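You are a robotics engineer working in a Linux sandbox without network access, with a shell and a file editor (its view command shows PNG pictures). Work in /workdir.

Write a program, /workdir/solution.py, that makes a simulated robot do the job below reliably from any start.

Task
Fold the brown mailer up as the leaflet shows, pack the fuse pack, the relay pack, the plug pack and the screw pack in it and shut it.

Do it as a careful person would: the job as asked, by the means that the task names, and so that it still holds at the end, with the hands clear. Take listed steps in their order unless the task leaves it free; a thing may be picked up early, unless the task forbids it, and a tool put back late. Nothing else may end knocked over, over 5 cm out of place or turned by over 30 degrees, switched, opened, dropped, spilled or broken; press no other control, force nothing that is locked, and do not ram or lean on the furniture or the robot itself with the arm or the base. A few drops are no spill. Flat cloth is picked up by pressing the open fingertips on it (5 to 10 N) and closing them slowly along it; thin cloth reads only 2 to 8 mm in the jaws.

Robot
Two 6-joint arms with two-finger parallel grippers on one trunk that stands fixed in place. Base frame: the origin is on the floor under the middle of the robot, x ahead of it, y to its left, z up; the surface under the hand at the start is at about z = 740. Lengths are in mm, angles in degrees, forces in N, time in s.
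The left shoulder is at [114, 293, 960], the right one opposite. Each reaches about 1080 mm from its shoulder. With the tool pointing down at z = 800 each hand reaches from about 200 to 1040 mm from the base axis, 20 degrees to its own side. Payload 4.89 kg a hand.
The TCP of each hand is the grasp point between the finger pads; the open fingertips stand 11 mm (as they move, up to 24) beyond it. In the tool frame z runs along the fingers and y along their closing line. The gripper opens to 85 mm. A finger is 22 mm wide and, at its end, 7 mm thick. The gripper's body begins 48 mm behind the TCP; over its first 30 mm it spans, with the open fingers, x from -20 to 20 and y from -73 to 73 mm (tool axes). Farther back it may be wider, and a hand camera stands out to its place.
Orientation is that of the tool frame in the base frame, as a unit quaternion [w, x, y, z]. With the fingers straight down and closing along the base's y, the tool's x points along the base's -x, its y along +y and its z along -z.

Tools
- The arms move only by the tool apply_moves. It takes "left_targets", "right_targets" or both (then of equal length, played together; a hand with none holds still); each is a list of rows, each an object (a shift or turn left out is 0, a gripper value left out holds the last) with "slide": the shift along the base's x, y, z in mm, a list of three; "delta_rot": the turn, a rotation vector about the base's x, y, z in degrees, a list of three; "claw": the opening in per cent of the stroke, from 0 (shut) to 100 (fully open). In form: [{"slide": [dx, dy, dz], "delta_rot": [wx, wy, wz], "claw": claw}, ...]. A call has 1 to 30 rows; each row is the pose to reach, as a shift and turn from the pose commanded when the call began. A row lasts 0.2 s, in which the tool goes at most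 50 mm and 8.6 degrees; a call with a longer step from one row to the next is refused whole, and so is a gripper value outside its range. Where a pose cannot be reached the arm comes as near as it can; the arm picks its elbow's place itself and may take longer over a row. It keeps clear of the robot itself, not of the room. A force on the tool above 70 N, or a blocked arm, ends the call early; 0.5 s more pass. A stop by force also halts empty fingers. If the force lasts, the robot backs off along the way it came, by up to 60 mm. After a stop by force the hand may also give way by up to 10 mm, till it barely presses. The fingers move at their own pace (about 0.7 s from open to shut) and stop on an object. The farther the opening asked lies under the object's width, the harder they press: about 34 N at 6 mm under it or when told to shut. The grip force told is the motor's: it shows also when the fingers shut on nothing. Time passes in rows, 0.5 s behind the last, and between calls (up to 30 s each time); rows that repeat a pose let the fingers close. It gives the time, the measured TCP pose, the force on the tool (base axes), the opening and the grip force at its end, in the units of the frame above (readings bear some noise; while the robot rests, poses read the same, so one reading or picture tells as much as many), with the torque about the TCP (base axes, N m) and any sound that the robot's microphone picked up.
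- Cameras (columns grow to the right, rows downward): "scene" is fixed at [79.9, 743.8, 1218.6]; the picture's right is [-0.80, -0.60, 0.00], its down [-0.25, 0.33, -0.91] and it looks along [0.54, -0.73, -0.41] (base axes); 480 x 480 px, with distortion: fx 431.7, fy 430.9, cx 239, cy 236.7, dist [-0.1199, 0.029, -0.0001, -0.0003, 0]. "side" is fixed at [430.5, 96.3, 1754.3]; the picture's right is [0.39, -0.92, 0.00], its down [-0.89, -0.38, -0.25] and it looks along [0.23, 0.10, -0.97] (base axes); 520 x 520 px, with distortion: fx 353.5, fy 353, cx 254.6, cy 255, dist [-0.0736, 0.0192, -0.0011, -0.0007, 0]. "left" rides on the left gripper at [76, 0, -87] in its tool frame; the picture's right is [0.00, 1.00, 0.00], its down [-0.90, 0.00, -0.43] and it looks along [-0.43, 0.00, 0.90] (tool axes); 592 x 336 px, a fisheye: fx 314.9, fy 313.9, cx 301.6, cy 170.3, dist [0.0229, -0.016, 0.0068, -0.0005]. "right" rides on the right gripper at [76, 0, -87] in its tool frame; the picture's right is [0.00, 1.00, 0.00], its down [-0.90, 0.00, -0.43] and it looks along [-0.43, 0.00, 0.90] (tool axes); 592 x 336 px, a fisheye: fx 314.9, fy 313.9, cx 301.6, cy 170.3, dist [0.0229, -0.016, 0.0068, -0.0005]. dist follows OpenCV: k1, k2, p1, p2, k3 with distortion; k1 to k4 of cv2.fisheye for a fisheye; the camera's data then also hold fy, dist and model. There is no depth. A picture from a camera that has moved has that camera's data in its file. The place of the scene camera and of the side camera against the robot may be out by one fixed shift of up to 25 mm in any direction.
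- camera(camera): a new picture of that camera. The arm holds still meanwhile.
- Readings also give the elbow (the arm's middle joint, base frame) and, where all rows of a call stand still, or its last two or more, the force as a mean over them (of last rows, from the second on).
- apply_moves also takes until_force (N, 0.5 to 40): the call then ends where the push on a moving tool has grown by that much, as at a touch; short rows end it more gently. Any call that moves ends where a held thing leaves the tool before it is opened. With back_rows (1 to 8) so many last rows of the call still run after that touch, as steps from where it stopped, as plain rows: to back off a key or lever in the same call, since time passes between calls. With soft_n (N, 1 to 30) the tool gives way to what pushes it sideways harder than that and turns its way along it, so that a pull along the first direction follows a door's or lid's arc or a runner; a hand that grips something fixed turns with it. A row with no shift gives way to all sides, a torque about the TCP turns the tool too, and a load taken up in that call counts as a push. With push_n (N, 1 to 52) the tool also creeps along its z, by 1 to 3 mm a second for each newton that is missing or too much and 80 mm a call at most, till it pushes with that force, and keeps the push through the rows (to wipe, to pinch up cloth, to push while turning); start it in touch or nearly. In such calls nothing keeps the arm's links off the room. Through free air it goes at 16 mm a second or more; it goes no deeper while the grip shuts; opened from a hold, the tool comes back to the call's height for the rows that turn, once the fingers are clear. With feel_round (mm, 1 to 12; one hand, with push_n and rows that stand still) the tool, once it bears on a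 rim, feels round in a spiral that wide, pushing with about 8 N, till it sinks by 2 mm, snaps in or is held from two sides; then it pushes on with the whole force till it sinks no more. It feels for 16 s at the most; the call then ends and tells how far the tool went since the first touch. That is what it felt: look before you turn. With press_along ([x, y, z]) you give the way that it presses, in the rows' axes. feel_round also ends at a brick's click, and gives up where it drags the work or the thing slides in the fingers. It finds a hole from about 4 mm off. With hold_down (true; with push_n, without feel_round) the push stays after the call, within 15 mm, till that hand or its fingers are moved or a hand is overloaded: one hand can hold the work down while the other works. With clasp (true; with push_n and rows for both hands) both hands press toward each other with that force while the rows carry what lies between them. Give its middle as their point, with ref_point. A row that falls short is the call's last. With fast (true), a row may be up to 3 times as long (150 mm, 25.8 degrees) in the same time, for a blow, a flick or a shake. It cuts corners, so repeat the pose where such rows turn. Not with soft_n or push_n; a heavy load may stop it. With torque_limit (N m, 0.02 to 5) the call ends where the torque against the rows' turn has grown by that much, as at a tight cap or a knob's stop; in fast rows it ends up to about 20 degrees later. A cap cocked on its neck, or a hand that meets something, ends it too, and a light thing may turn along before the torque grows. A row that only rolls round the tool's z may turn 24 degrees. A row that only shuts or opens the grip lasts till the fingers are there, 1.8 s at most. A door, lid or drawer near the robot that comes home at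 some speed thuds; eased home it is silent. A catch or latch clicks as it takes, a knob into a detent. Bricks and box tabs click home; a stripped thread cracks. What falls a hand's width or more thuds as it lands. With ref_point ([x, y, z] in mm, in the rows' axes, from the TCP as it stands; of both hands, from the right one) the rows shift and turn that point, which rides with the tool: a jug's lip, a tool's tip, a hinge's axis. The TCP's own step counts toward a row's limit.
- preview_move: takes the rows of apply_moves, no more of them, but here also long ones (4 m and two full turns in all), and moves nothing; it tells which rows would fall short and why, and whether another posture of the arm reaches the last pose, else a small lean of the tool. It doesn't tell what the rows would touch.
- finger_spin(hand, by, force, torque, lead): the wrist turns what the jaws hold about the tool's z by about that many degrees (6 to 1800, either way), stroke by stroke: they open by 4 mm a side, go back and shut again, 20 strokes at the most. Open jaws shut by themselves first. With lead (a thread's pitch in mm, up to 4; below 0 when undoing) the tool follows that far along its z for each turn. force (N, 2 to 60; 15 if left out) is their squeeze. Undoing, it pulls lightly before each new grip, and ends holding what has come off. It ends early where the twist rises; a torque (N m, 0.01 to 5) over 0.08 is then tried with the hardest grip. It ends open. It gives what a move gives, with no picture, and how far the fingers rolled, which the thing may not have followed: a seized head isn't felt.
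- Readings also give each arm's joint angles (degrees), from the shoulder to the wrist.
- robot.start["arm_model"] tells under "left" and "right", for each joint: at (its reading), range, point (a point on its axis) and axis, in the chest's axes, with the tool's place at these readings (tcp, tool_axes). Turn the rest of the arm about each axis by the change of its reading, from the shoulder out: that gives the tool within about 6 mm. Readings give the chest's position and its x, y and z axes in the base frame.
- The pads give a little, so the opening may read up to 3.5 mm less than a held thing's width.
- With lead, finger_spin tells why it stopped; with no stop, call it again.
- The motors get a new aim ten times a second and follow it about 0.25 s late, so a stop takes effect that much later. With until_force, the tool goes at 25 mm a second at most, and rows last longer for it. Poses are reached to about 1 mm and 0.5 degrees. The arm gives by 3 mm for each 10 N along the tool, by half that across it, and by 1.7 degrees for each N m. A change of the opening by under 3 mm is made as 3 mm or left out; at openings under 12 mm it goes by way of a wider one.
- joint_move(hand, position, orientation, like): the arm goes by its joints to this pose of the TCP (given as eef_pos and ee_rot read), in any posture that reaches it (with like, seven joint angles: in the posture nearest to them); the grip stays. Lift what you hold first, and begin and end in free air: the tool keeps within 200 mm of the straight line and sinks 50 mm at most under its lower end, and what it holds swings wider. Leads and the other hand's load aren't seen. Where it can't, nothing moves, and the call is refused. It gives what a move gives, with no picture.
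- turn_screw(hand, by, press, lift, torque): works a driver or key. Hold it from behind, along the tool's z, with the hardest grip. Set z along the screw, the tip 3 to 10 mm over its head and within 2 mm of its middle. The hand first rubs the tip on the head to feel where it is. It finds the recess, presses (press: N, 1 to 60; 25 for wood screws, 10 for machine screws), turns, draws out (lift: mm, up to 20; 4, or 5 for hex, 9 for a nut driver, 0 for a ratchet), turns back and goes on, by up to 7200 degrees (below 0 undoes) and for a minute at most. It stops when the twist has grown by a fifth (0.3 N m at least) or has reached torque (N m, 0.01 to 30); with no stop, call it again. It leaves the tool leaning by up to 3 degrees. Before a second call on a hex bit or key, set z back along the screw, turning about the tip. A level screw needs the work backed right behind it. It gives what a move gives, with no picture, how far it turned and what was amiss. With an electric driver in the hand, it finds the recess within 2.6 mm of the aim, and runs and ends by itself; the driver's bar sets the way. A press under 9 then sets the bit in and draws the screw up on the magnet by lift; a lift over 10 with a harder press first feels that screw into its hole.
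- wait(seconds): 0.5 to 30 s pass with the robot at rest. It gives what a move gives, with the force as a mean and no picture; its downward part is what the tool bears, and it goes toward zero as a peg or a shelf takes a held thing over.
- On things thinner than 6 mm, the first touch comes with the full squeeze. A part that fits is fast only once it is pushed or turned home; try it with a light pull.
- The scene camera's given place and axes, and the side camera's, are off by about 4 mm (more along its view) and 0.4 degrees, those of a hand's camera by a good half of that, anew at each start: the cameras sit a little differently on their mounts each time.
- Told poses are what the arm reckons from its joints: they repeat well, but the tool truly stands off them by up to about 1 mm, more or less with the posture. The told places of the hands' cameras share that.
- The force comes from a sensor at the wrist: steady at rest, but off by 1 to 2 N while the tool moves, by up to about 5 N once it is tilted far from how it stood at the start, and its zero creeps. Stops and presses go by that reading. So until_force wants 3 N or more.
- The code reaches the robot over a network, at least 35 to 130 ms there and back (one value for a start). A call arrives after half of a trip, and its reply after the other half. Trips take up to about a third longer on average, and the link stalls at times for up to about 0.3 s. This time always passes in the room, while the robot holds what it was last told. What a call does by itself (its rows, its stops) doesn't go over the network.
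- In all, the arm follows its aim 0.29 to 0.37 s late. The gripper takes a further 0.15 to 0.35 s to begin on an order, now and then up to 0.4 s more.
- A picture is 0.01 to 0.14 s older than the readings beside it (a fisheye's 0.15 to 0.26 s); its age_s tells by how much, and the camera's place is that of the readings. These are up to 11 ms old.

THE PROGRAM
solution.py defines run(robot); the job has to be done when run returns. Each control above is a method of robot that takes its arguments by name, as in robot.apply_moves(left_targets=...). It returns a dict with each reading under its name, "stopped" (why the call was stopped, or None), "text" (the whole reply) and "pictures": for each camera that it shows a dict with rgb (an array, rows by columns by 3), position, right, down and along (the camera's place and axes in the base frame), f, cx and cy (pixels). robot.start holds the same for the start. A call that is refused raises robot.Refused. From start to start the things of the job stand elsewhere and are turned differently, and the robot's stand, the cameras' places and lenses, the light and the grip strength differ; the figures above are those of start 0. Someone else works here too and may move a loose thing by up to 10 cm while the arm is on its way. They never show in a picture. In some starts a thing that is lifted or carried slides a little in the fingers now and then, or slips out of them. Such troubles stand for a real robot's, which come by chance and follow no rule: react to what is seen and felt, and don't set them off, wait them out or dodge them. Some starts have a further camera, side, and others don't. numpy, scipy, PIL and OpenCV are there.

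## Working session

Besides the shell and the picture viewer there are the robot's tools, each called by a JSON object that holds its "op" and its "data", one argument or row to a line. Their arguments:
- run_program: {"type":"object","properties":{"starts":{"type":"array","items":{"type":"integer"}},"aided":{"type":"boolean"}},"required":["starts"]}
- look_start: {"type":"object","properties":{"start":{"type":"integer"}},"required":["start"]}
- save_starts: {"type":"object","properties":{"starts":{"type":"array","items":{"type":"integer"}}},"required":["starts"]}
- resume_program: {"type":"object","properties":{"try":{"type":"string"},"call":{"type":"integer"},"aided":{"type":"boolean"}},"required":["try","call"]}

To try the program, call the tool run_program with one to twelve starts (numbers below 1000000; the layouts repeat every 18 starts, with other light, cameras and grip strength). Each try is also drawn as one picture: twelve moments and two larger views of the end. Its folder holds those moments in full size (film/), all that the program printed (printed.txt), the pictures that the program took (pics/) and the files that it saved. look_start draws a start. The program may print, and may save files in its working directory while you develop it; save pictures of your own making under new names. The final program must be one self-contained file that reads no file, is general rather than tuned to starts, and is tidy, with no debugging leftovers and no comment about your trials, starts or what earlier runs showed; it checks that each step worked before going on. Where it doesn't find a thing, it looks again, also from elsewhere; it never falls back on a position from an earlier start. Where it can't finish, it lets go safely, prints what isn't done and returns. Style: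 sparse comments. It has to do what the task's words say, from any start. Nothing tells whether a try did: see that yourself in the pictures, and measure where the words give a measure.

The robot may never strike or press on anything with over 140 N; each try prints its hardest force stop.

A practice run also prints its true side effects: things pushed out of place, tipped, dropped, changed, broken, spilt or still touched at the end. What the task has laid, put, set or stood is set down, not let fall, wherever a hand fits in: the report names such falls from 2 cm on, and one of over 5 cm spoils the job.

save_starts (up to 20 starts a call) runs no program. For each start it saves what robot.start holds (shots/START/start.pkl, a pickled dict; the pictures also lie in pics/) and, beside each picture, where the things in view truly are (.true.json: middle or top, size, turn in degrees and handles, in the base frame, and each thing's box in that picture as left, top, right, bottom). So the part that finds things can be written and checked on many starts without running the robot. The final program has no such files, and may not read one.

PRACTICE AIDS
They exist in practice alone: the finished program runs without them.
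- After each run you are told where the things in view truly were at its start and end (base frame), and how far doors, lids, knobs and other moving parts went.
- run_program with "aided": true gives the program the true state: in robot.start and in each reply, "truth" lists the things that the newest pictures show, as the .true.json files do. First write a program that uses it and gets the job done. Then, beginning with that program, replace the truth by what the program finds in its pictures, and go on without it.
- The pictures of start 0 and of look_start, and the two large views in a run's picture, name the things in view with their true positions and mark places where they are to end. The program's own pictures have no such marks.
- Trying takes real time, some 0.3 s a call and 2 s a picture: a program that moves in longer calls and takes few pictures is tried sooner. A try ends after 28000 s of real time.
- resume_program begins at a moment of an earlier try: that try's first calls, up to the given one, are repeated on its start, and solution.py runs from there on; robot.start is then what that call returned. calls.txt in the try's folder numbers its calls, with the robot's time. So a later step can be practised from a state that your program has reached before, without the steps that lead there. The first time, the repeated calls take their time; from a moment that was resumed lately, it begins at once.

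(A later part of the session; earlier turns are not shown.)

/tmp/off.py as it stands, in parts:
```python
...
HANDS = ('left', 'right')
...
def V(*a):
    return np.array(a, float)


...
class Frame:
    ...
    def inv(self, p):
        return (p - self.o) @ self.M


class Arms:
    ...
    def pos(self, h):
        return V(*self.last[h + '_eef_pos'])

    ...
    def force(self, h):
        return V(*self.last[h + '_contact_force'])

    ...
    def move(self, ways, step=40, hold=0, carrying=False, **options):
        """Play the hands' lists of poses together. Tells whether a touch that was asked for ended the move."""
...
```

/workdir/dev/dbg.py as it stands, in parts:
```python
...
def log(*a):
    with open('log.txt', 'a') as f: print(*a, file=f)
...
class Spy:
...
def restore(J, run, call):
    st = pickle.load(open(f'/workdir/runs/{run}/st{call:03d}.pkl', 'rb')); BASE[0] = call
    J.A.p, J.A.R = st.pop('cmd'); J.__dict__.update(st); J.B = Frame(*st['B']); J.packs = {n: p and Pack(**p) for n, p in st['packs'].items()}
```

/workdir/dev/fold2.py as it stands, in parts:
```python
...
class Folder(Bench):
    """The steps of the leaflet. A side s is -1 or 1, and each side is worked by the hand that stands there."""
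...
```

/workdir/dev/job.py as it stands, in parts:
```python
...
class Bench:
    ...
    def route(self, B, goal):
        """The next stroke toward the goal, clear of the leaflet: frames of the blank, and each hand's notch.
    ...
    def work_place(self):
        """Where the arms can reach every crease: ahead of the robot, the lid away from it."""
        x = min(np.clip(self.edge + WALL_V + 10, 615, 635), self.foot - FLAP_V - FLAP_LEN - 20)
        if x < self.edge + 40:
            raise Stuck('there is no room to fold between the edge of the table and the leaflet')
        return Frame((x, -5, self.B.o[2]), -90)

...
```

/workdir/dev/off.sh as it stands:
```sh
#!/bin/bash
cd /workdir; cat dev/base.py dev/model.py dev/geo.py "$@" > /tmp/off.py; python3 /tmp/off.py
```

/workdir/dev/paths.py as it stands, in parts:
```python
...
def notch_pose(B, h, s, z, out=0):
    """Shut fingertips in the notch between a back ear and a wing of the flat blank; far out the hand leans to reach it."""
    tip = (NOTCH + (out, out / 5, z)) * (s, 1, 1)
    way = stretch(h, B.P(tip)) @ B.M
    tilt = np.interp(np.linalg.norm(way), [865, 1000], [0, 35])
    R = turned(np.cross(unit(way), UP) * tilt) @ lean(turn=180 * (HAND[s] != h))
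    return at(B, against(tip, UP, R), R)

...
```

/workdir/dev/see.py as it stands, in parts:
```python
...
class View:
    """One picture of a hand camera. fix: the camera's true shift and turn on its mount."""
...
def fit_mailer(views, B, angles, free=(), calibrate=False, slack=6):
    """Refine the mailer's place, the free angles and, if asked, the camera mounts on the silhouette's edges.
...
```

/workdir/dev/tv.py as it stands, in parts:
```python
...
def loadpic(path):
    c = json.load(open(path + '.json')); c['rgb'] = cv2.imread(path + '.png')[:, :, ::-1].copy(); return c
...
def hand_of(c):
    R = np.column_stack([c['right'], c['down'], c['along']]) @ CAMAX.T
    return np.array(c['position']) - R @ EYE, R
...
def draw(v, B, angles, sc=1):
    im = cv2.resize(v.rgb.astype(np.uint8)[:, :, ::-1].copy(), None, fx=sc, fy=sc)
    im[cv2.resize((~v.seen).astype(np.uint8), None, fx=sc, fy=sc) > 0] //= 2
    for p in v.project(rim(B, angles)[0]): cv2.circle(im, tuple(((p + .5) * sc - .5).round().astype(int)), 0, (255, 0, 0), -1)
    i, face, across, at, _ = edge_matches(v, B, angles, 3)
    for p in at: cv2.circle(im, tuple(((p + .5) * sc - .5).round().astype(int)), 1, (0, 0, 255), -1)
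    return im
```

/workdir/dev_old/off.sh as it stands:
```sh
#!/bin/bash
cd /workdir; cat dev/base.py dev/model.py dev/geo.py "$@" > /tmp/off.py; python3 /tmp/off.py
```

```bash
cd /workdir && tail -n 22 runs/047_start19/log.txt | cut -c1-190; echo; tail -n 12 runs/047_start27/log.txt | cut -c1-190; echo; for s in 18 24 29 34; do grep -E "bent [0-9]|dragged|STOP" runs/047_start$s/log.txt | grep -vE "dragged (15|17|19)" | cut -c1-130; echo; done; tail -n 5 runs/047_start34/log.txt | cut -c1-190
```

```text
[12 13s] fit search=True share 1.00 spread 0.3  err [-0.9 -0.1  0.3] -0.3
[12 13s] limits 384 876  | l [ -83 -186  304] F[-1  0  1] g85 | r [-72 200 303] F[0 0 0] g85
[14 21s] table 739.9  | r [ 0 30  3] F[0 0 1] g0
[19 29s] plug at 120  h17 m0.6 err [-0.3  0.1  0.4] 0
[22 32s] plug at 34  h17 m0.6 err [-0.6  0.4  0.4] 0
[25 37s] grasped  | r [ 31 323   4] F[0 0 0] g38
[29 45s] parked  | r [  8 355 100] F[ 0  0 -1] g54
[32 49s] fuse at 120  h17 m0.6 err [0.7 0.8 0.4] 0
[35 51s] fuse at 34  h17 m0.7 err [0.4 1.1 0.4] 0
[38 56s] grasped  | l [  85 -241    4] F[-1  0  1] g40
[42 64s] parked  | l [  88 -328  101] F[-1  0  0] g56
[45 69s] relay at 120  h17 m0.6 err [1.6 0.5 0.4] -0
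[48 72s] relay at 34  h17 m0.6 err [1.8 0.6 0.4] -0
[51 77s] grasped  | l [   4 -204    4] F[0 0 2] g36
[55 86s] parked  | l [ -33 -344   99] F[-1  0  0] g52
[59 91s] fit search=False share 0.79 spread 0.4  err [-1.6  0.  -0.8] -0.3
[62 96s] caging [-2.  -1.5]  | box [ 1.6 -0.   2.1] 0 t0 | l [-137  125    0] F[-1  0  1] g0 | r [138 125   0] F[0 0 0] g0
   STOP 63 stopped in row 11 (right hand): the force on the tool passed its limit at 70 N (the readings are from after the stop); the commanded pose is now the m
STUCK Blocked('stopped in row 11 (right hand): the force on the tool passed its limit at 70 N (the readings are from after the stop); the commanded pose is now the measured one')

[159 333s] squared  front=92 | l [-176  -79   69] F[ 0 -2 -2] g0
[159 333s] --- step 7 
[163 341s] edge 0.4 2.2 11.1  | l [-233    2    0] F[-11   0   1] g46
[164 343s] scooped  innerL=3 outerL=2 topL=3 | l [-232    1    6] F[-5 -2  1] g46
[165 350s] side  front=89 innerL=8 outerL=71 topL=9 | l [-131    1  115] F[-1 -1  1] g46 | r [25  0  6] F[ 4 -3 23] g0
[166 352s] eased  innerL=1 | l [-234    1  137] F[ 0 -1  1] g46
[169 354s] fit search=False share 0.86 spread 1.0  err [1.9 0.2 0.3] -0.2 bearL=83/147 outerL=37/71
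[169 354s] --- step 8  | box [-1.9 -0.2  1. ] 0 t0 | l [-135    0  165] F[0 0 0] g30
[170 359s] entry  outerL=36 topL=1 | box [-1.9 -0.2  1. ] 0 t0 | l [-185  -16   43] F[-1 -2 -2] g0
[172 363s] opened  bearL=90 fearL=90 innerL=12 outerL=90 topL=40 | box [-1.9 -0.2  1. ] 0 t0 | l [-86 -16  80] F[0 0 2] g56
   STOP 177 stopped in row 3 (right hand): the force on the tool passed its limit at 70 N (the readings are from after the stop); the commanded pose is now the me
STUCK Blocked('stopped in row 3 (right hand): the force on the tool passed its limit at 70 N (the readings are from after the stop); the commanded pose is now the measured one')

   STOP 106 stopped in row 4 (right hand): the held thing left the tool; the commanded pose is now the measured one
   STOP 159 stopped in row 11 (left hand): the held thing left the tool; the commanded pose is now the measured one
[164 360s] bent 2.9  innerL=104 topL=76 | l [-90 -16  32] F[-3  0 -4] g10
[165 361s] dragged 6  innerL=100 topL=80 | l [-90 -16  30] F[-5  0  4] g10 heard: click, click
[197 422s] bent 10.0  bearR=90 innerR=114 topR=66 | r [ 89 -16  33] F[2 0 0] g9 
[198 423s] dragged 6  | r [ 90 -16  31] F[1 0 8] g9
[199 424s] dragged 12  innerR=100 topR=80 | r [ 89 -16  28] F[ 2 -1 16] g10 heard: click, click

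   STOP 122 stopped in row 4 (right hand): the held thing left the tool; the commanded pose is now the measured one
[179 381s] bent 17.5  innerL=98 topL=73 | box [-4.2 -0.4  0.9] -1 t0 | l [-92 -15  34] F[-6  1  2] g14
[180 382s] dragged 6  | box [-4.2 -0.4  0.9] -1 t0
[181 383s] dragged 12  | box [-4.2 -0.4  0.9] -1 t0
[185 388s] dragged 21  | box [-3.2 -0.5  0.9] -1 t0 | l [-91 -13  26] F[-7 -2 30] g16
[190 396s] bent 6.5  innerL=104 topL=76 | l [-91 -18  17] F[-9  3 -6] g10 | r [24 -1  5] F[ 8 -4 25] g0
[191 398s] dragged 6 
[192 399s] dragged 12  innerL=99 topL=81 | l [-91 -17  11] F[-11  -2   9] g10 heard: click, click
   STOP 222 stopped in row 3 (right hand): the held thing left the tool; the commanded pose is now the measured one
[225 456s] bent 3.9  bearR=90 innerR=110 topR=70 | r [ 88 -16  33] F[-5  2 -4] g10 
[226 457s] dragged 6  innerR=104 topR=76 | r [ 89 -16  28] F[-2 -1  3] g10
[227 458s] dragged 12  innerR=99 topR=81 | r [ 89 -15  24] F[-2 -1  6] g10 heard: click, click

[193 416s] bent 10.5  innerL=99 topL=73 | box [-1.7  0.3  0.9] 0 t0 | l [-90 -16  32] F[-2  1 -2] g14
[194 418s] dragged 6  | box [-1.7  0.3  0.9] 0 t0
[195 419s] dragged 12  | box [-1.7  0.3  0.9] 0 t0 | l [-89 -15  29] F[-3 -3 18] g14
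[199 424s] dragged 21  innerL=105 topL=69 | box [-1.7  0.3  0.9] 0 t0 | l [-90 -15  20] F[-5 -2 18] g15
[204 434s] bent 3.9  topL=75 | box [-1.8 -0.7  0.9] 0 t0 | l [-91 -18  24] F[-5 -1 -3] g10
[205 435s] dragged 6  innerL=101 topL=79 | l [-91 -17  21] F[-5  0  5] g10
   STOP 206 stopped in row 3 (left hand): the held thing left the tool; the commanded pose is now the measured one
[207 438s] dragged 12  | l [-91 -16  19] F[-6 -2 -4] g10 | r [24 -1  6] F[ 3 -1 23] g0 heard: click, click
[239 500s] bent 8.1  bearR=90 innerR=102 topR=71 | r [ 89 -16  33] F[ 2 -1 -1] g12 
[240 502s] dragged 6  | r [ 90 -16  31] F[ 2 -1  7] g12
[241 503s] dragged 12  | r [ 89 -15  27] F[ 3 -1 12] g13
[245 509s] dragged 21  innerR=108 | r [ 90 -15  18] F[ 4 -1 12] g14
[250 517s] bent 8.4  innerR=110 | r [ 90 -17  27] F[ 4  0 -2] g10
[251 519s] dragged 6  topR=72 | r [ 90 -17  23] F[ 6 -1  5] g10
[252 520s] dragged 12  innerR=101 topR=80 | r [ 90 -17  20] F[ 7 -2 10] g10 heard: click, click

   STOP 123 stopped in row 4 (right hand): the held thing left the tool; the commanded pose is now the measured one
   STOP 176 stopped in row 11 (left hand): the held thing left the tool; the commanded pose is now the measured one
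[181 395s] bent 10.4  innerL=108 topL=69 | l [-90 -16  31] F[-4  1 -5] g11
[182 396s] dragged 6 
[183 398s] dragged 12  | l [-90 -15  28] F[-3 -3 14] g12
[187 402s] dragged 21  | l [-90 -14  17] F[-7  1 13] g12
[192 411s] bent 3.8  innerL=101 topL=78 | l [-90 -18  26] F[-6  0  0] g10
[193 412s] dragged 6  | l [-90 -17  24] F[-7 -1  5] g10 heard: click, click
   STOP 223 stopped in row 3 (right hand): the held thing left the tool; the commanded pose is now the measured one
[226 473s] bent 3.6  bearR=90 innerR=107 topR=73 | r [ 90 -16  33] F[ 3 -1 -1] g10 
[227 474s] dragged 6  innerR=100 topR=80 | r [ 91 -16  30] F[4 0 6] g10 heard: click, click
   STOP 282 stopped in row 11 (right hand): the held thing left the tool; the commanded pose is now the measured one

[275 546s] plug at 120  h17 m0.6 err [ 0.8  0.2 -0. ] -0
[278 549s] plug at 34  h17 m0.5 err [ 0.8  0.5 -0. ] -1
[281 554s] grasped  | r [361  61   5] F[0 0 1] g38
   STOP 282 stopped in row 11 (right hand): the held thing left the tool; the commanded pose is now the measured one
STUCK Slipped('a pack slipped out of the fingers')
```

```bash
cd /workdir && ls runs/047_start19 runs/047_start19/film | head -60 | tr '\n' ' '; tail -n 3 runs/047_start19/calls.txt | cut -c1-600; tail -n 3 runs/047_start27/calls.txt | cut -c1-600; cat dev/mont.py
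```

```text
runs/047_start19: calls.txt film film.png log.txt pics printed.txt solution.py st012.pkl st014.pkl st019.pkl st022.pkl st025.pkl st029.pkl st032.pkl st035.pkl st038.pkl st042.pkl st045.pkl st048.pkl st051.pkl st055.pkl st059.pkl st062.pkl  runs/047_start19/film: 00_0s.png 01_12s.png 02_18s.png 03_31s.png 04_37s.png 05_49s.png 06_54s.png 07_67s.png 08_73s.png 09_86s.png 10_91s.png 11_99s.png 61 94.2 s apply_moves
62 95.8 s apply_moves
63 98.5 s apply_moves
175 369.2 s apply_moves
176 370.5 s apply_moves
177 372.2 s apply_moves
import sys
from PIL import Image, ImageDraw
# mont.py out cols scale files...
out,cols,sc=sys.argv[1],int(sys.argv[2]),float(sys.argv[3]); fs=sys.argv[4:]
ims=[Image.open(f).convert('RGB') for f in fs]
ims=[i.resize((int(i.width*sc),int(i.height*sc)),Image.LANCZOS) for i in ims]
w=max(i.width for i in ims); h=max(i.height for i in ims)
W=Image.new('RGB',(w*cols,h*((len(ims)+cols-1)//cols)))
for k,(i,f) in enumerate(zip(ims,fs)):
    ImageDraw.Draw(i).text((3,3),f.split('/')[-1][:-4],fill=(255,0,0),font_size=16); W.paste(i,((k%cols)*w,(k//cols)*h))
W.save(out)
```

View /workdir/runs/047_start19/film.png

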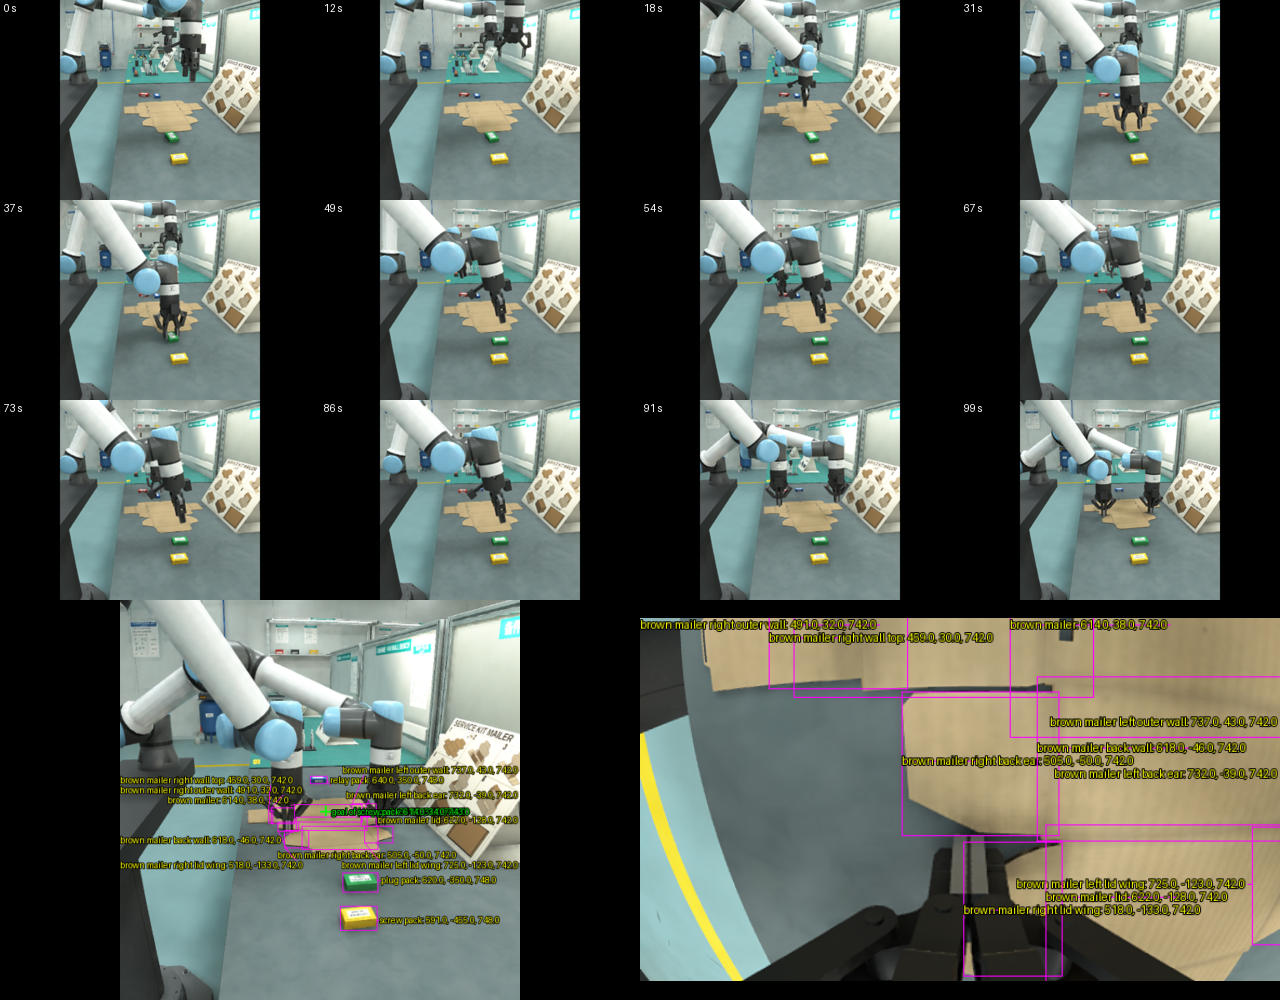

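```bash
cd /workdir && cat > dev/e8.py <<'E'
def run(robot):
    J = Folder(Spy(robot)); A = J.A; restore(J, '047_start19', 62); B = J.B
    frames, notch = J.route(B, J.work_place())
    z = dict(left=-2., right=-1.5)
    try:
        for k, F in enumerate([B] + frames[1:14]):
            A.move({h: [notch_pose(F, h, s, z[h])] for h, s in notch.items()}, step=11)
            log(k, F.o, f'{F.yaw:.0f}', *[f"{h[0]} {A.pos(h) - A.p[h]} F{A.force(h)} q{V(*A.last[h + '_joint angles']).round().astype(int)}" for h in HANDS])
    except Stuck as e:
        log('STUCK', repr(e), A.last['text'])
E
dev/mk.sh dev/model.py dev/paths.py dev/see.py dev/job.py dev/fold2.py dev/dbg.py dev/e8.py
```

```text
(no output)
```

{"op": "resume_program", "data": {
  "try": "047_start19",
  "call": 62,
  "aided": true
}}

```text
start 19: the program ran to its end; ended at 110 s after 14 calls; force stops 0; side effects: sk box right back ear is still touched; sk box left back ear is still touched; picture: runs/048_start19/film.png
truly, at the start (base frame, mm): brown mailer middle [616.0, 5.0, 741.0], turned -178.0 degrees; fuse pack middle [524.0, 243.0, 748.0], turned -22.0 degrees; brown mailer inside top [616.0, 1.0, 743.0], turned -178.0 degrees; relay pack middle [605.0, 209.0, 748.0], turned -85.0 degrees; plug pack middle [595.0, -318.0, 748.0], turned 100.0 degrees; screw pack middle [591.0, -455.0, 748.0], turned -178.0 degrees; brown mailer tuck flap middle [623.0, -239.0, 741.0], turned to -0.0 degrees (shut 90.0, open 0.0); brown mailer lid middle [621.0, -161.0, 741.0], turned to -0.0 degrees (shut 90.0, open 0.0); brown mailer left lid wing middle [724.0, -158.0, 741.0], turned to 0.0 degrees (shut 90.0, open 0.0); brown mailer right lid wing middle [517.0, -164.0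, 741.0], turned to 0.0 degrees (shut 90.0, open 0.0); brown mailer back wall middle [618.0, -79.0, 741.0], turned to -0.0 degrees (shut 90.0, open 0.0); brown mailer left back ear middle [732.0, -74.0, 741.0], turned to 0.0 degrees (shut 90.0, open 0.0); brown mailer left front ear middle [727.0, 90.0, 741.0], turned to -0.0 degrees (shut 90.0, open 0.0); brown mailer front wall middle [614.0, 88.0, 741.0], turned to 0.0 degrees (shut 90.0, open 0.0); brown mailer right back ear middle [505.0, -81.0, 741.0], turned to 0.0 degrees (shut 90.0, open 0.0); brown mailer right front ear middle [500.0, 84.0, 741.0], turned to -0.0 degrees (shut 90.0, open 0.0)
truly, at the end (base frame, mm): brown mailer middle [623.0, 103.0, 742.0], turned -179.0 degrees; fuse pack middle [519.0, 331.0, 748.0], turned 0.0 degrees; brown mailer inside top [623.0, 99.0, 743.0], turned -179.0 degrees; relay pack middle [640.0, 350.0, 748.0], turned 0.0 degrees; plug pack middle [620.0, -350.0, 748.0], turned 180.0 degrees; screw pack middle [591.0, -455.0, 748.0], turned -178.0 degrees; brown mailer left back ear middle [737.0, 22.0, 742.0], turned to 0.0 degrees (shut 90.0, open 0.0); brown mailer right back ear middle [510.0, 20.0, 742.0], turned to 0.0 degrees (shut 90.0, open 0.0); brown mailer right lid wing middle [521.0, -63.0, 742.0], turned to -0.0 degrees (shut 90.0, open 0.0); brown mailer left lid wing middle [728.0, -61.0, 742.0], turned to 0.0 degrees (shut 90.0, open 0.0); brown mailer left outer wall middle [746.0, 105.0, 742.0], turned to 0.0 degrees (shut 90.0, open 0.0); brown mailer left wall top middle [778.0, 105.0, 742.0], turned to 0.0 degrees (shut 90.0, open 0.0); brown mailer right outer wall middle [500.0, 102.0, 742.0], turned to -0.0 degrees (shut 90.0, open 0.0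); brown mailer back wall middle [623.0, 20.0, 742.0], turned to -0.0 degrees (shut 90.0, open 0.0); brown mailer lid middle [624.0, -62.0, 742.0], turned to 0.0 degrees (shut 90.0, open 0.0); brown mailer right wall top middle [467.0, 102.0, 742.0], turned to 0.0 degrees (shut 90.0, open 0.0)
truly, parts that move: brown mailer tuck flap turns from 90 (shut) to 0 (open) degrees: -0 at the start, -0 to -0 on the way, -0 at the end; brown mailer lid turns from 90 (shut) to 0 (open) degrees: -0 at the start, -0 to -0 on the way, 0 at the end; brown mailer left lid wing turns from 90 (shut) to 0 (open) degrees: 0 at the start, 0 to 0 on the way, 0 at the end; brown mailer right lid wing turns from 90 (shut) to 0 (open) degrees: 0 at the start, 0 to 0 on the way, -0 at the end; brown mailer back wall turns from 90 (shut) to 0 (open) degrees: -0 at the start, -0 to -0 on the way, -0 at the end; brown mailer left back ear turns from 90 (shut) to 0 (open) degrees: 0 at the start, 0 to 0 on the way, 0 at the end; brown mailer left front ear turns from 90 (shut) to 0 (open) degrees: -0 at the start, -0 to -0 on the way, -0 at the end; brown mailer front wall turns from 90 (shut) to 0 (open) degrees: 0 at the start, 0 to 0 on the way, -0 at the end
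```

```bash
cd /workdir && dev/L | cut -c1-230
```

```text
== /workdir/runs/048_start19
0 [617.6   5.  739.9] -178 l [ 0.3 -0.2  1.6] F[2.3 0.8 3.8] q[ 29  65   0  45 111  90 -59] r [-0.5  0.4  1.1] F[-3.  -0.4  4.8] q[ 20  28   0 119 147  90 108]
1 [617.6   5.  739.9] -178 l [ 0.4 -0.2  1.6] F[2.6 0.6 4.1] q[ 29  65   0  45 111  90 -59] r [-0.5  0.4  1.1] F[-2.6 -0.1  4.3] q[ 20  28   0 119 147  90 108]
2 [617.6   5.  739.9] -178 l [ 0.4 -0.2  1.6] F[2.8 0.5 3.9] q[ 29  65   0  45 111  90 -59] r [-0.5  0.4  1.1] F[-2.5 -0.1  4.4] q[ 20  28   0 119 147  90 108]
3 [618.3  14.3 739.9] -178 l [-0.1 -1.4  1.9] F[ 0.3 -3.1  4.2] q[ 28  64   0  46 111  90 -60] r [ 0.2 -0.5  1.3] F[-1.  -2.8  4. ] q[ 21  29   0 118 146  90 109]
4 [619.   23.7 739.9] -178 l [ 0.2 -1.   1.6] F[ 0.1 -3.4  5. ] q[ 28  64   0  48 112  90 -60] r [ 0.  -0.5  1.2] F[-0.1 -2.4  2.6] q[ 22  29   0 117 146  90 110]
5 [619.8  33.  739.9] -178 l [-0.1 -0.8  2. ] F[ 1. -2.  5.] q[ 27  63   0  49 112  90 -61] r [-0.1 -0.1  1. ] F[-0.9 -1.8  2.7] q[ 22  30   0 116 146  90 111]
6 [620.5  42.3 739.9] -178 l [-0.3 -0.8  1.9] F[ 0.7 -2.5  4.8] q[ 27  62   0  51 113  90 -62] r [-0.7 -0.2  1.2] F[-0.5 -2.7  3.9] q[ 24  30   0 115 145  90 112]
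7 [621.2  51.6 739.9] -178 l [ 0.1 -0.9  1.7] F[-0.2 -3.7  4.9] q[ 26  61   0  53 114  90 -62] r [-0.2 -0.2  1.3] F[-0.3 -1.7  1.7] q[ 24  31   0 114 144  90 112]
8 [621.9  61.  739.9] -178 l [-0.4 -0.9  1.7] F[ 0.1 -3.1  4.9] q[ 26  60   0  54 115  90 -63] r [-0.8  0.3  1.3] F[-0.3 -2.   3.1] q[ 25  31   0 112 144  90 114]
9 [622.6  70.3 739.9] -178 l [-0.2 -0.9  1.8] F[ 0.6 -4.4  5.4] q[ 25  60   0  56 116  90 -64] r [-0.3  0.1  1.2] F[-0.2 -2.8  3.3] q[ 26  32   0 111 143  90 114]
10 [623.4  79.6 739.9] -178 l [-0.6 -1.4  1.8] F[ 1.3 -3.4  5.2] q[ 24  59   0  57 116  90 -64] r [-0.7 -0.1  1.3] F[-0.5 -2.3  2.7] q[ 27  32   0 110 143  90 115]
11 [624.1  89.  739.9] -178 l [-0.1 -1.1  1.9] F[ 0.2 -3.1  5.8] q[ 24  58   0  58 117  90 -65] r [-0.5  0.1  1.1] F[-0.5 -2.1  2.8] q[ 28  33   0 109 142  90 116]
12 [624.8  98.3 739.9] -178 l [-0.6 -1.2  1.8] F[-0.1 -3.4  6. ] q[ 23  58   0  60 118  90 -65] r [-0.8 -0.4  1.1] F[ 0.3 -1.9  2.3] q[ 28  34   0 108 142  90 117]
13 [625.5 107.6 739.9] -178 l [-0.  -1.   1.8] F[ 0.  -3.2  5.5] q[ 23  57   0  61 118  90 -66] r [-0.4 -0.3  1.1] F[-0.5 -2.7  3.4] q[ 29  34   0 107 141  90 117]
```

```bash
cd /workdir && cat > dev/e8.py <<'E'
def run(robot):
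    log(robot.start['text'][:1500])
E
dev/mk.sh dev/model.py dev/paths.py dev/see.py dev/job.py dev/fold2.py dev/dbg.py dev/e8.py
```

```text
(no output)
```

{"op": "resume_program", "data": {
  "try": "047_start27",
  "call": 177,
  "aided": true
}}

```text
start 27: the program ran to its end; ended at 372 s after 0 calls; force stops 1, the hardest at 70 N; side effects: sk box is still touched; sk box left side is still touched; sk box left inner is still touched; picture: runs/049_start27/film.png
truly, at the start (base frame, mm): brown mailer middle [563.0, 103.0, 741.0], turned -113.0 degrees; fuse pack middle [601.0, 422.0, 748.0], turned 176.0 degrees; brown mailer inside top [566.0, 102.0, 743.0], turned -113.0 degrees; relay pack middle [730.0, 314.0, 748.0], turned 90.0 degrees; plug pack middle [602.0, -226.0, 748.0], turned -131.0 degrees; screw pack middle [627.0, -142.0, 748.0], turned 125.0 degrees; brown mailer right inner wall middle [490.0, -70.0, 741.0], turned to 0.0 degrees (shut 90.0, open 0.0); brown mailer right wall top middle [503.0, -40.0, 741.0], turned to 0.0 degrees (shut 90.0, open 0.0); brown mailer right back ear middle [595.0, -33.0, 741.0], turned to 0.0 degrees (shut 90.0, open 0.0); brown mailer right outer wall middle [515.0, -10.0, 741.0], turned to -0.0 degrees (shut 90.0, open 0.0); brown mailer right lid wing middle [676.0, -56.0, 741.0], turned to 0.0 degrees (shut 90.0, open 0.0); brown mailer left inner wall middle [635.0, 277.0, 741.0], turned to 0.0 degrees (shut 90.0, open 0.0); brown mailer left wall top middle [623.0, 247.0, 741.0], turned to 0.0 degrees (shut 90.0, open 0.0); brown mailer left front ear middle [531.0, 240.0, 741.0], turned to -0.0 degrees (shut 90.0, open 0.0); brown mailer left outer wall middle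 [610.0, 217.0, 741.0], turned to -0.0 degrees (shut 90.0, open 0.0); brown mailer right front ear middle [443.0, 30.0, 741.0], turned to -0.0 degrees (shut 90.0, open 0.0)
truly, at the end (base frame, mm): brown mailer middle [587.0, 1.0, 741.0], turned -86.0 degrees; fuse pack middle [601.0, 422.0, 748.0], turned 176.0 degrees; brown mailer inside top [591.0, 1.0, 743.0], turned -86.0 degrees; relay pack middle [760.0, 330.0, 748.0], turned 179.0 degrees; plug pack middle [597.0, -329.0, 748.0], turned 180.0 degrees; screw pack middle [799.0, -230.0, 748.0], turned -180.0 degrees; brown mailer left wall top middle [581.0, 90.0, 802.0], turned to 70.4 degrees (shut 90.0, open 0.0); brown mailer left inner wall middle [581.0, 87.0, 774.0], turned to 109.7 degrees (shut 90.0, open 0.0); brown mailer left front ear middle [549.0, 88.0, 771.0], turned to 89.5 degrees (shut 90.0, open 0.0); brown mailer left outer wall middle [581.0, 94.0, 771.0], turned to 90.0 degrees (shut 90.0, open 0.0); brown mailer left back ear middle [612.0, 92.0, 770.0], turned to 89.5 degrees (shut 90.0, open 0.0); brown mailer front wall middle [532.0, -3.0, 771.0], turned to 86.8 degrees (shut 90.0, open 0.0); brown mailer back wall middle [641.0, 4.0, 771.0], turned to 89.7 degrees (shut 90.0, open 0.0); brown mailer right front ear middle [561.0, -94.0, 771.0], turned to 82.0 degrees (shut 90.0, open 0.0); brown mailer right back ear middle [624.0, -89.0, 770.0], turned to 85.3 degrees (shut 90.0, open 0.0); brown mailer left lid wing middle [634.0, 107.0, 853.0], turned to 0.2 degrees (shut 90.0, open 0.0)
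truly, parts that move: brown mailer right inner wall turns from 90 (shut) to 0 (open) degrees: 0 at the start, 0 to 0 on the way, -0 at the end; brown mailer right wall top turns from 90 (shut) to 0 (open) degrees: 0 at the start, 0 to 0 on the way, -0 at the end; brown mailer right back ear turns from 90 (shut) to 0 (open) degrees: 0 at the start, -76.2 to 146.4 on the way, 85.3 at the end; brown mailer right outer wall turns from 90 (shut) to 0 (open) degrees: -0 at the start, -0 to 0.4 on the way, 0 at the end; brown mailer right lid wing turns from 90 (shut) to 0 (open) degrees: 0 at the start, 0 to 0.3 on the way, 0.2 at the end; brown mailer left inner wall turns from 90 (shut) to 0 (open) degrees: 0 at the start, 0 to 109.7 on the way, 109.7 at the end; brown mailer left wall top turns from 90 (shut) to 0 (open) degrees: 0 at the start, -0.8 to 99.3 on the way, 70.4 at the end; brown mailer left front ear turns from 90 (shut) to 0 (open) degrees: -0 at the start, -72.7 to 142.4 on the way, 89.5 at the end
```

```bash
cd /workdir && dev/L | cut -c1-330; python3 dev/mont.py dev/a.png 2 1 $(ls runs/047_start27/film/* | tail -2)
```

```text
== /workdir/runs/049_start27
t: 372.2
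left_eef_pos: [565.2, 89.4, 797.6]
left_ee_rot: [-0.003, -0.032, 0.999, 0.002]
left_contact_force: [-0.3, -1.4, 0.7]
left_torque: [0.05, -0.17, -0.03]
left_finger_gap: 9.2
left_gripper_force: 7.6
left_joint angles: [20.4, 31.1, 0.0, 105.3, 136.1, 90.0, 24.1]
left_elbow: [263.1, 337.0, 1323.9]
right_eef_pos: [586.3, -33.3, 769.0]
right_ee_rot: [0.122, -0.397, 0.898, 0.144]
right_contact_force: [-1.0, -2.1, 2.5]
right_torque: [0.32, -0.16, -0.02]
right_finger_gap: 0.0
right_gripper_force: 34.9
right_joint angles: [17.7, 37.0, 0.0, 109.7, 159.3, 72.1, -28.0]
right_elbow: [302.0, -336.2, 1299.2]
left joints allow a turn about the tool's z of: [200.0, -150.0]
chest position: [0.0, -0.1, 960.1]
chest axes: [[1.0, 0.0, 0.0], [0.0, 1.0, 0.0], [0.0, 0.0, 1.0]]
stops so far: 1, the hardest at 70 N
stopped in row 3 (right hand): the force on the tool passed its limit at 70 N (the readings are from after the stop); the commanded pose is now the measured one
```

View /workdir/runs/047_start27/film.png

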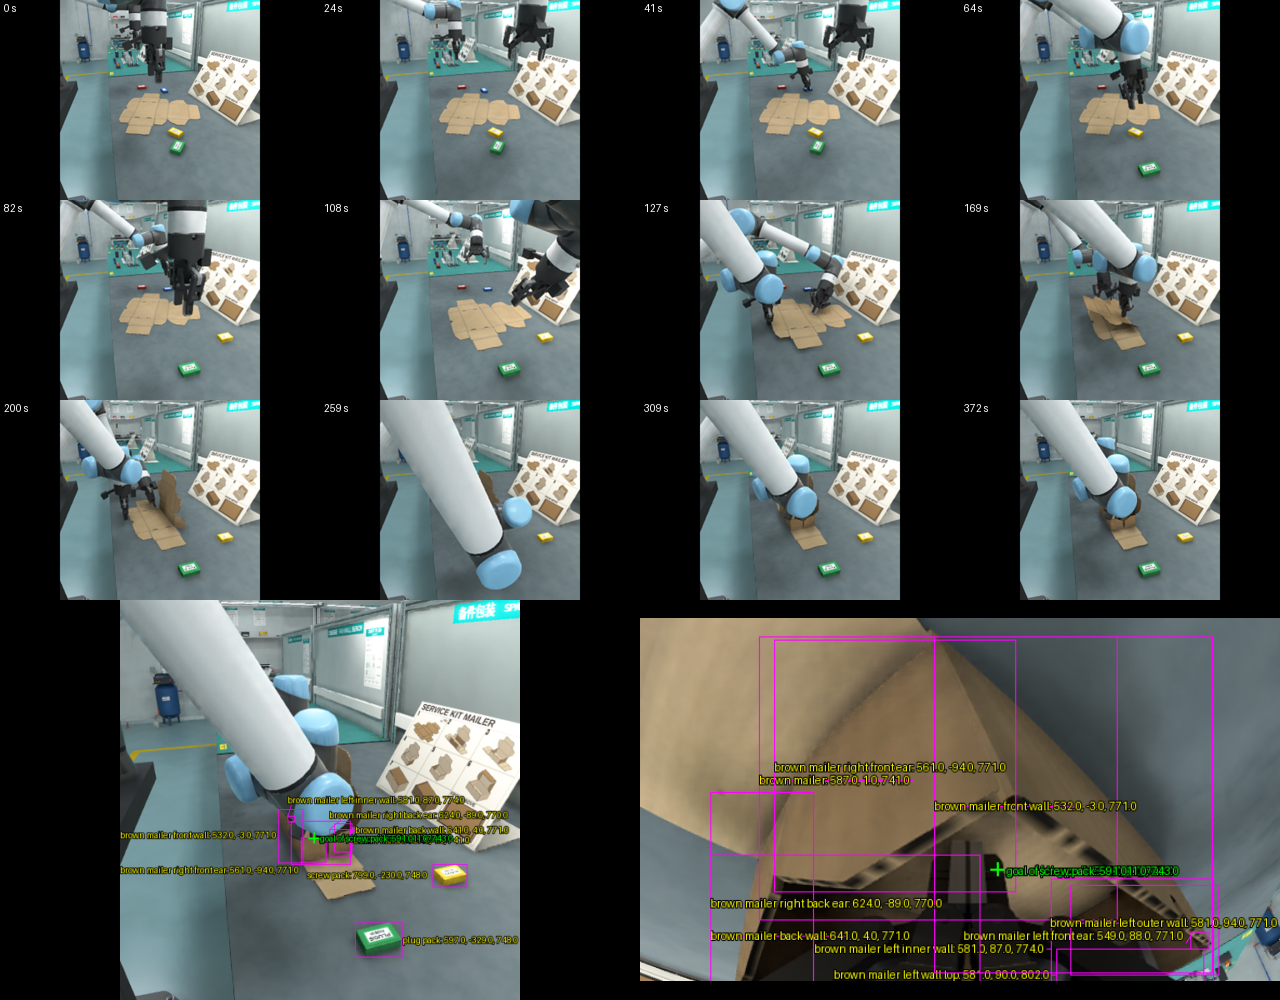

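```bash
cd /workdir && cat dev/tv.py | head -30; ls runs/047_start24/pics | sed -n 1,200p | grep png | tr '\n' ' ' | cut -c1-900; grep -B3 -A1 "share 0.70" runs/047_start24/log.txt | cut -c1-170
```

```text
import json, glob, time
def loadpic(path):
    c = json.load(open(path + '.json')); c['rgb'] = cv2.imread(path + '.png')[:, :, ::-1].copy(); return c
CAMAX = np.array([[0, 1, 0], [-.9026, 0, -.4305], [-.4305, 0, .9026]]).T
def hand_of(c):
    R = np.column_stack([c['right'], c['down'], c['along']]) @ CAMAX.T
    return np.array(c['position']) - R @ EYE, R
def things(n):
    T = {}
    for f in glob.glob(f'/workdir/shots/{n}/pics/*.true.json'):
        for t in json.load(open(f))['things']: T[t['name']] = t
    return T
def survey_views(n, fix):
    out = []
    for f in sorted(glob.glob(f'/workdir/runs/036_start{n}/pics/*_[lr]*.png'))[2:]:
        c = loadpic(f[:-4]); h = f[:-4].split('_')[-1]
        out.append(View(c, h, {h: (*hand_of(c), 85)}, fix[h]))
    return out
def draw(v, B, angles, sc=1):
    im = cv2.resize(v.rgb.astype(np.uint8)[:, :, ::-1].copy(), None, fx=sc, fy=sc)
    im[cv2.resize((~v.seen).astype(np.uint8), None, fx=sc, fy=sc) > 0] //= 2
    for p in v.project(rim(B, angles)[0]): cv2.circle(im, tuple(((p + .5) * sc - .5).round().astype(int)), 0, (255, 0, 0), -1)
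    i, face, across, at, _ = edge_matches(v, B, angles, 3)
    for p in at: cv2.circle(im, tuple(((p + .5) * sc - .5).round().astype(int)), 1, (0, 0, 255), -1)
    return im
000_left.png 000_right.png 000_scene.png 000_side.png 003_left.png 004_right.png 008_left.png 009_right.png 013_left.png 014_right.png 024_right.png 027_right.png 040_left.png 043_left.png 056_left.png 057_right.png 072_left.png 073_right.png 077_left.png 078_right.png 091_left.png 092_right.png 096_left.png 097_right.png 100_left.png 101_right.png 105_left.png 106_right.png 128_right.png 139_right.png 158_right.png 172_right.png 180_left.png 194_left.png 207_left.png 238_left.png 245_right.png 256_right.png 275_right.png 279_left.png 284_left.png 288_left.png 297_left.png 301_left.png 304_left.png 314_left.png 318_right.png 321_right.png 331_right.png 335_right.png 338_right.png 347_right.png 352_left.png 357_right.png 365_right.png 371_left.png 379_left.png 388_left.png 401_left.png 405_right.png 
[166 352s] scooped  innerL=3 outerL=2 topL=3 | l [-232    2    6] F[-6 -1  0] g46
[167 359s] side  innerL=8 outerL=71 topL=9 | l [-131    2  115] F[-1  0  0] g46 | r [25 -1  5] F[ 1 -2 23] g0
[168 361s] eased  innerL=1 | l [-233    1  136] F[ 0  0 -1] g46
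[171 364s] fit search=False share 0.70 spread 1.1  err [4.2 0.4 0.4] 0.7 bearL=83/146 outerL=35/71
[171 364s] --- step 8  | box [-4.2 -0.4  0.9] -1 t0 | l [-139    0  165] F[0 1 0] g30
```

```bash
cd /workdir && cat > dev/o7.py <<'E'
def load(run, call, pic, gap=30):
    st = pickle.load(open(f'/workdir/runs/{run}/st{call:03d}.pkl', 'rb')); h = pic.split('_')[1]
    c = loadpic(f'/workdir/runs/{run}/pics/{pic}')
    g = {k: (st['cmd'][0][k], st['cmd'][1][k], 0) for k in HANDS}; g[h] = (*hand_of(c), gap)
    return View(c, h, g, st['fix'][h]), Frame(*st['B']), st['angles']
E
cat > dev/o8.py <<'E'
v, B, ang = load('047_start24', 168, '207_left')
ang = dict(ang, outerL=36)
im1 = draw(v, B, ang, 2)
F, a, share, spread = fit_mailer([v], B, ang, free=['outerL']); print(B.inv(F.o), a['outerL'], share, spread)
im2 = draw(v, F, a, 2)
F, a, share, spread = fit_mailer([v], B, ang, free=['outerL', 'innerL']); print(B.inv(F.o), a['outerL'], a['innerL'], share, spread)
F, a, share, spread = fit_mailer([v], B, ang, free=['outerL'], slack=1); print(B.inv(F.o), a['outerL'], share, spread)
cv2.imwrite('dev/a.png', np.vstack([im1, im2])[:, 100:1100])
E
dev/off.sh dev/paths.py dev/see.py dev/tv.py dev/o7.py dev/o8.py
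```

```text
[3.3 0.8 0. ] 34.9768357173981 0.7012987012987013 1.1391113444581997
[3.1 0.7 0. ] 36.50581710015506 -3.1982178213004886 0.7142857142857143 1.1373653901797467
[0.5 0.3 0. ] 36.850934851077604 0.6538461538461539 0.9642017969735096
```

View /workdir/dev/a.png

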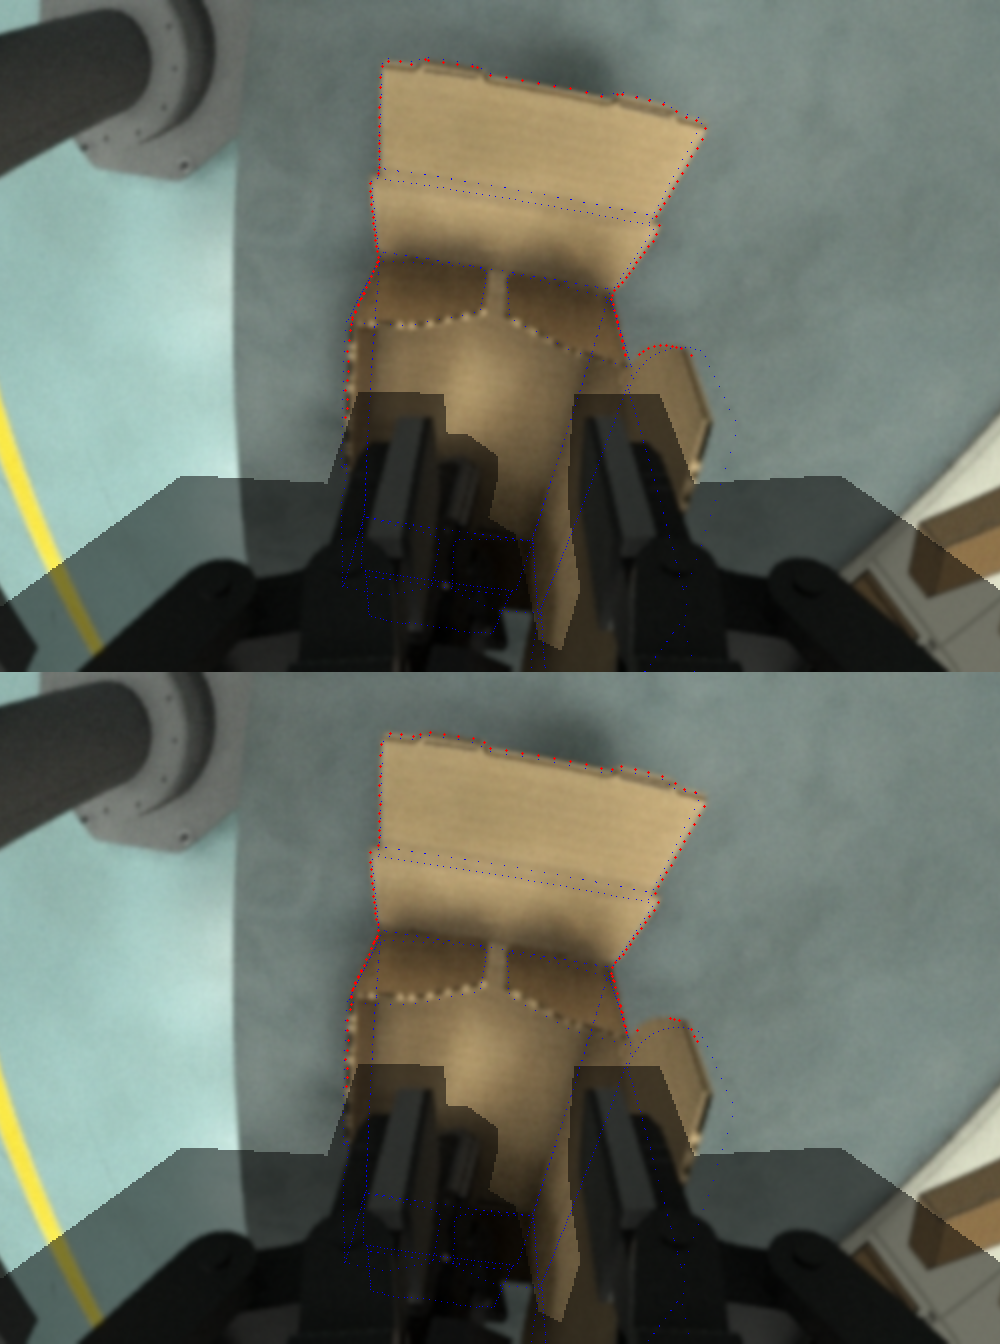

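```bash
cd /workdir && for s in 18 19 24 27 29 34; do echo $s $(grep -oE "[a-z]+ at (120|34)|parked|slid|stowed" runs/047_start$s/log.txt | sed 's/ at //' | tr '\n' ' '); done; for s in 18 24 29 34; do grep -E "edge |stowed|lid [0-9]|flap in|down " runs/047_start$s/log.txt | grep -v "set down" | cut -d']' -f2- | cut -c1-75 | sed 's/|.*//' | tr '\n' ';' | tr -s ' '; echo; done; grep -h "share" runs/047_start*/log.txt | grep -E "back=|front=|lid=" | sed 's/.*share//; s/ bear[LR]=[^ ]*//g; s/ fear[LR]=[^ ]*//g' | cut -c1-110 | head -50
```

```text
18 plug120 plug34 parked screw120 screw34 parked slid fuse120 fuse34 fuse120 fuse34 stowed relay120 relay34 stowed plug120 plug34 stowed screw120 screw34 stowed
19 plug120 plug34 parked fuse120 fuse34 parked relay120 relay34 parked
24 screw120 screw34 parked relay120 relay34 parked slid slid fuse120 fuse34 stowed relay120 relay34 stowed plug120 plug34 stowed screw120 screw34 stowed
27 relay120 relay34 parked plug120 plug34 parked screw120 screw34 parked slid
29 screw120 screw34 parked fuse120 fuse34 parked relay120 relay34 parked slid slid fuse120 fuse34 stowed relay120 relay34 stowed plug120 plug34 stowed screw120 screw34 stowed
34 plug120 plug34 parked fuse120 fuse34 parked slid slid fuse120 fuse34 stowed relay120 relay34 stowed plug120 plug34
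 edge 0.7 2.2 5.4 ; edge 0.7 2.2 5.6 back=89 ; edge 0.4 2.2 9.8 ; edge 0.9 2.2 7.6 ; stowed h17 m0.8 err [ 1.1 1.1 -0.2] 0; stowed h17 m0.7 err [ 1.7 1. -0.2] 0; stowed h17 m2.2 err [ 3.5 -0.6 -0.2] -0; stowed h17 m1.3 err [-0.4 -0.9 -0.2] -0; flap in flap=102 lid=8 ; lid 25 flap=108 lid=32 ; lid 50 flap=104 lid=59 ; lid 65 flap=102 lid=70 ; down flap=90 lid=89 ;
 edge 0.1 2.2 4.7 ; edge -0.0 2.2 5.4 back=88 ; edge 0.2 2.2 10.5 ; edge -0.1 2.2 6.2 ; stowed h17 m0.8 err [ 1.6 -0.7 0.2] 0; stowed h17 m0.8 err [ 0.8 -0.5 0.2] -0; stowed h17 m1.9 err [4.5 0. 0.2] -0; stowed h17 m0.8 err [ 2. -0.2 0.2] -1; flap in flap=102 lid=8 ; lid 25 flap=109 lid=32 ; lid 50 flap=104 lid=60 ; lid 65 lid=76 ; down flap=91 lid=89 ;
 edge 0.2 2.2 5.0 ; edge 0.3 2.2 4.3 back=88 ; edge 0.5 2.2 10.5 ; edge 0.2 2.2 9.2 ; stowed h17 m0.7 err [1.4 0.3 0.2] -0; stowed h17 m0.6 err [ 1.4 -0.3 0.2] 0; stowed h17 m2.1 err [3.4 1. 0.2] -1; stowed h17 m2.2 err [ 2.4 -0.5 0.2] -0; flap in flap=105 lid=8 ; lid 25 flap=109 lid=32 ; lid 50 flap=106 lid=58 ; lid 65 lid=74 ; down flap=91 lid=88 ;
 edge 0.3 2.2 5.3 ; edge 0.4 4 6.4 back=88 ; edge 1.1 2.2 9.1 ; edge 0.5 2.2 8.1 ; stowed h17 m0.8 err [ 1.8 -0.1 -0.4] 0; stowed h17 m0.5 err [ 1.1 0.2 -0.4] 0;
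 0.99 spread 0.6  err [ 0.9 -1.1 -1. ] -0.0 back=52/52
 0.85 spread 0.7  err [ 0.5 -1.1 -1. ] -0.2 back=89/162
 0.91 spread 0.7  err [ 0.8 -0.2 -0. ] -0.1 front=88/88
 0.91 spread 1.5  err [-1.6 -0.4 -0. ] -0.0 innerL=90/85 lid=-3/-1 wingL=92/89
 0.93 spread 0.7  err [-1.2 -0.7 -0. ] -0.1 innerL=90/85 topR=90/94 lid=89/89 flap=90/90
 0.98 spread 0.6  err [ 0.5  0.1 -0.6] -0.1 back=53/52
 0.93 spread 0.7  err [ 0.4 -0.1 -0.6] -0.2 back=89/162
 0.91 spread 0.7  err [1.2 1.  0.4] -0.0 front=87/88
 0.89 spread 0.9  err [1.2 0.6 0.4] -0.3 back=91/90 topL=90/94 innerL=90/86
 0.91 spread 1.1  err [1.7 0.5 0.4] -0.5 topL=90/94 innerL=90/86 topR=90/83 innerR=90/96 wingR=92/90 lid=-2/-2
 0.93 spread 1.5  err [0.5 0.1 0.4] 0.5 topL=90/94 innerL=90/85 lid=-6/-1 wingL=92/91
 0.92 spread 1.5  err [0.4 0.7 0.4] 0.4 topL=90/94 innerL=90/85 lid=-5/1 flap=42/42
 0.94 spread 0.7  err [0.6 0.5 0.4] 0.4 topL=90/94 innerL=90/85 lid=89/89 flap=90/91
 0.99 spread 0.6  err [-0.3  0.1 -0.7] -0.1 back=52/52
 0.98 spread 0.6  err [-0.3  0.1 -0.7] -0.1 back=88/162
 0.96 spread 0.7  err [-0.3  1.3  0.3] 0.3 front=88/88
 0.99 spread 0.6  err [ 0.2 -0.5 -0.6] 0.3 back=53/52
 0.99 spread 0.7  err [ 0.1 -0.5 -0.6] 0.2 back=89/162
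 0.95 spread 0.8  err [-0.2  0.6  0.4] -0.5 front=87/87
 0.93 spread 1.5  err [ 0.2 -0.6  0.4] 0.1 lid=-3/-1 wingL=92/91
 0.92 spread 0.7  err [-0.5 -0.5  0.4] -0.1 topR=90/94 lid=89/88 flap=90/91
 0.98 spread 0.6  err [-0.5 -0.9 -1.2] 0.2 back=52/52
 0.94 spread 0.7  err [ 0.1 -0.9 -1.2] 0.1 back=89/162
 0.94 spread 0.7  err [ 0.1  0.5 -0.2] -0.6 front=87/87
```

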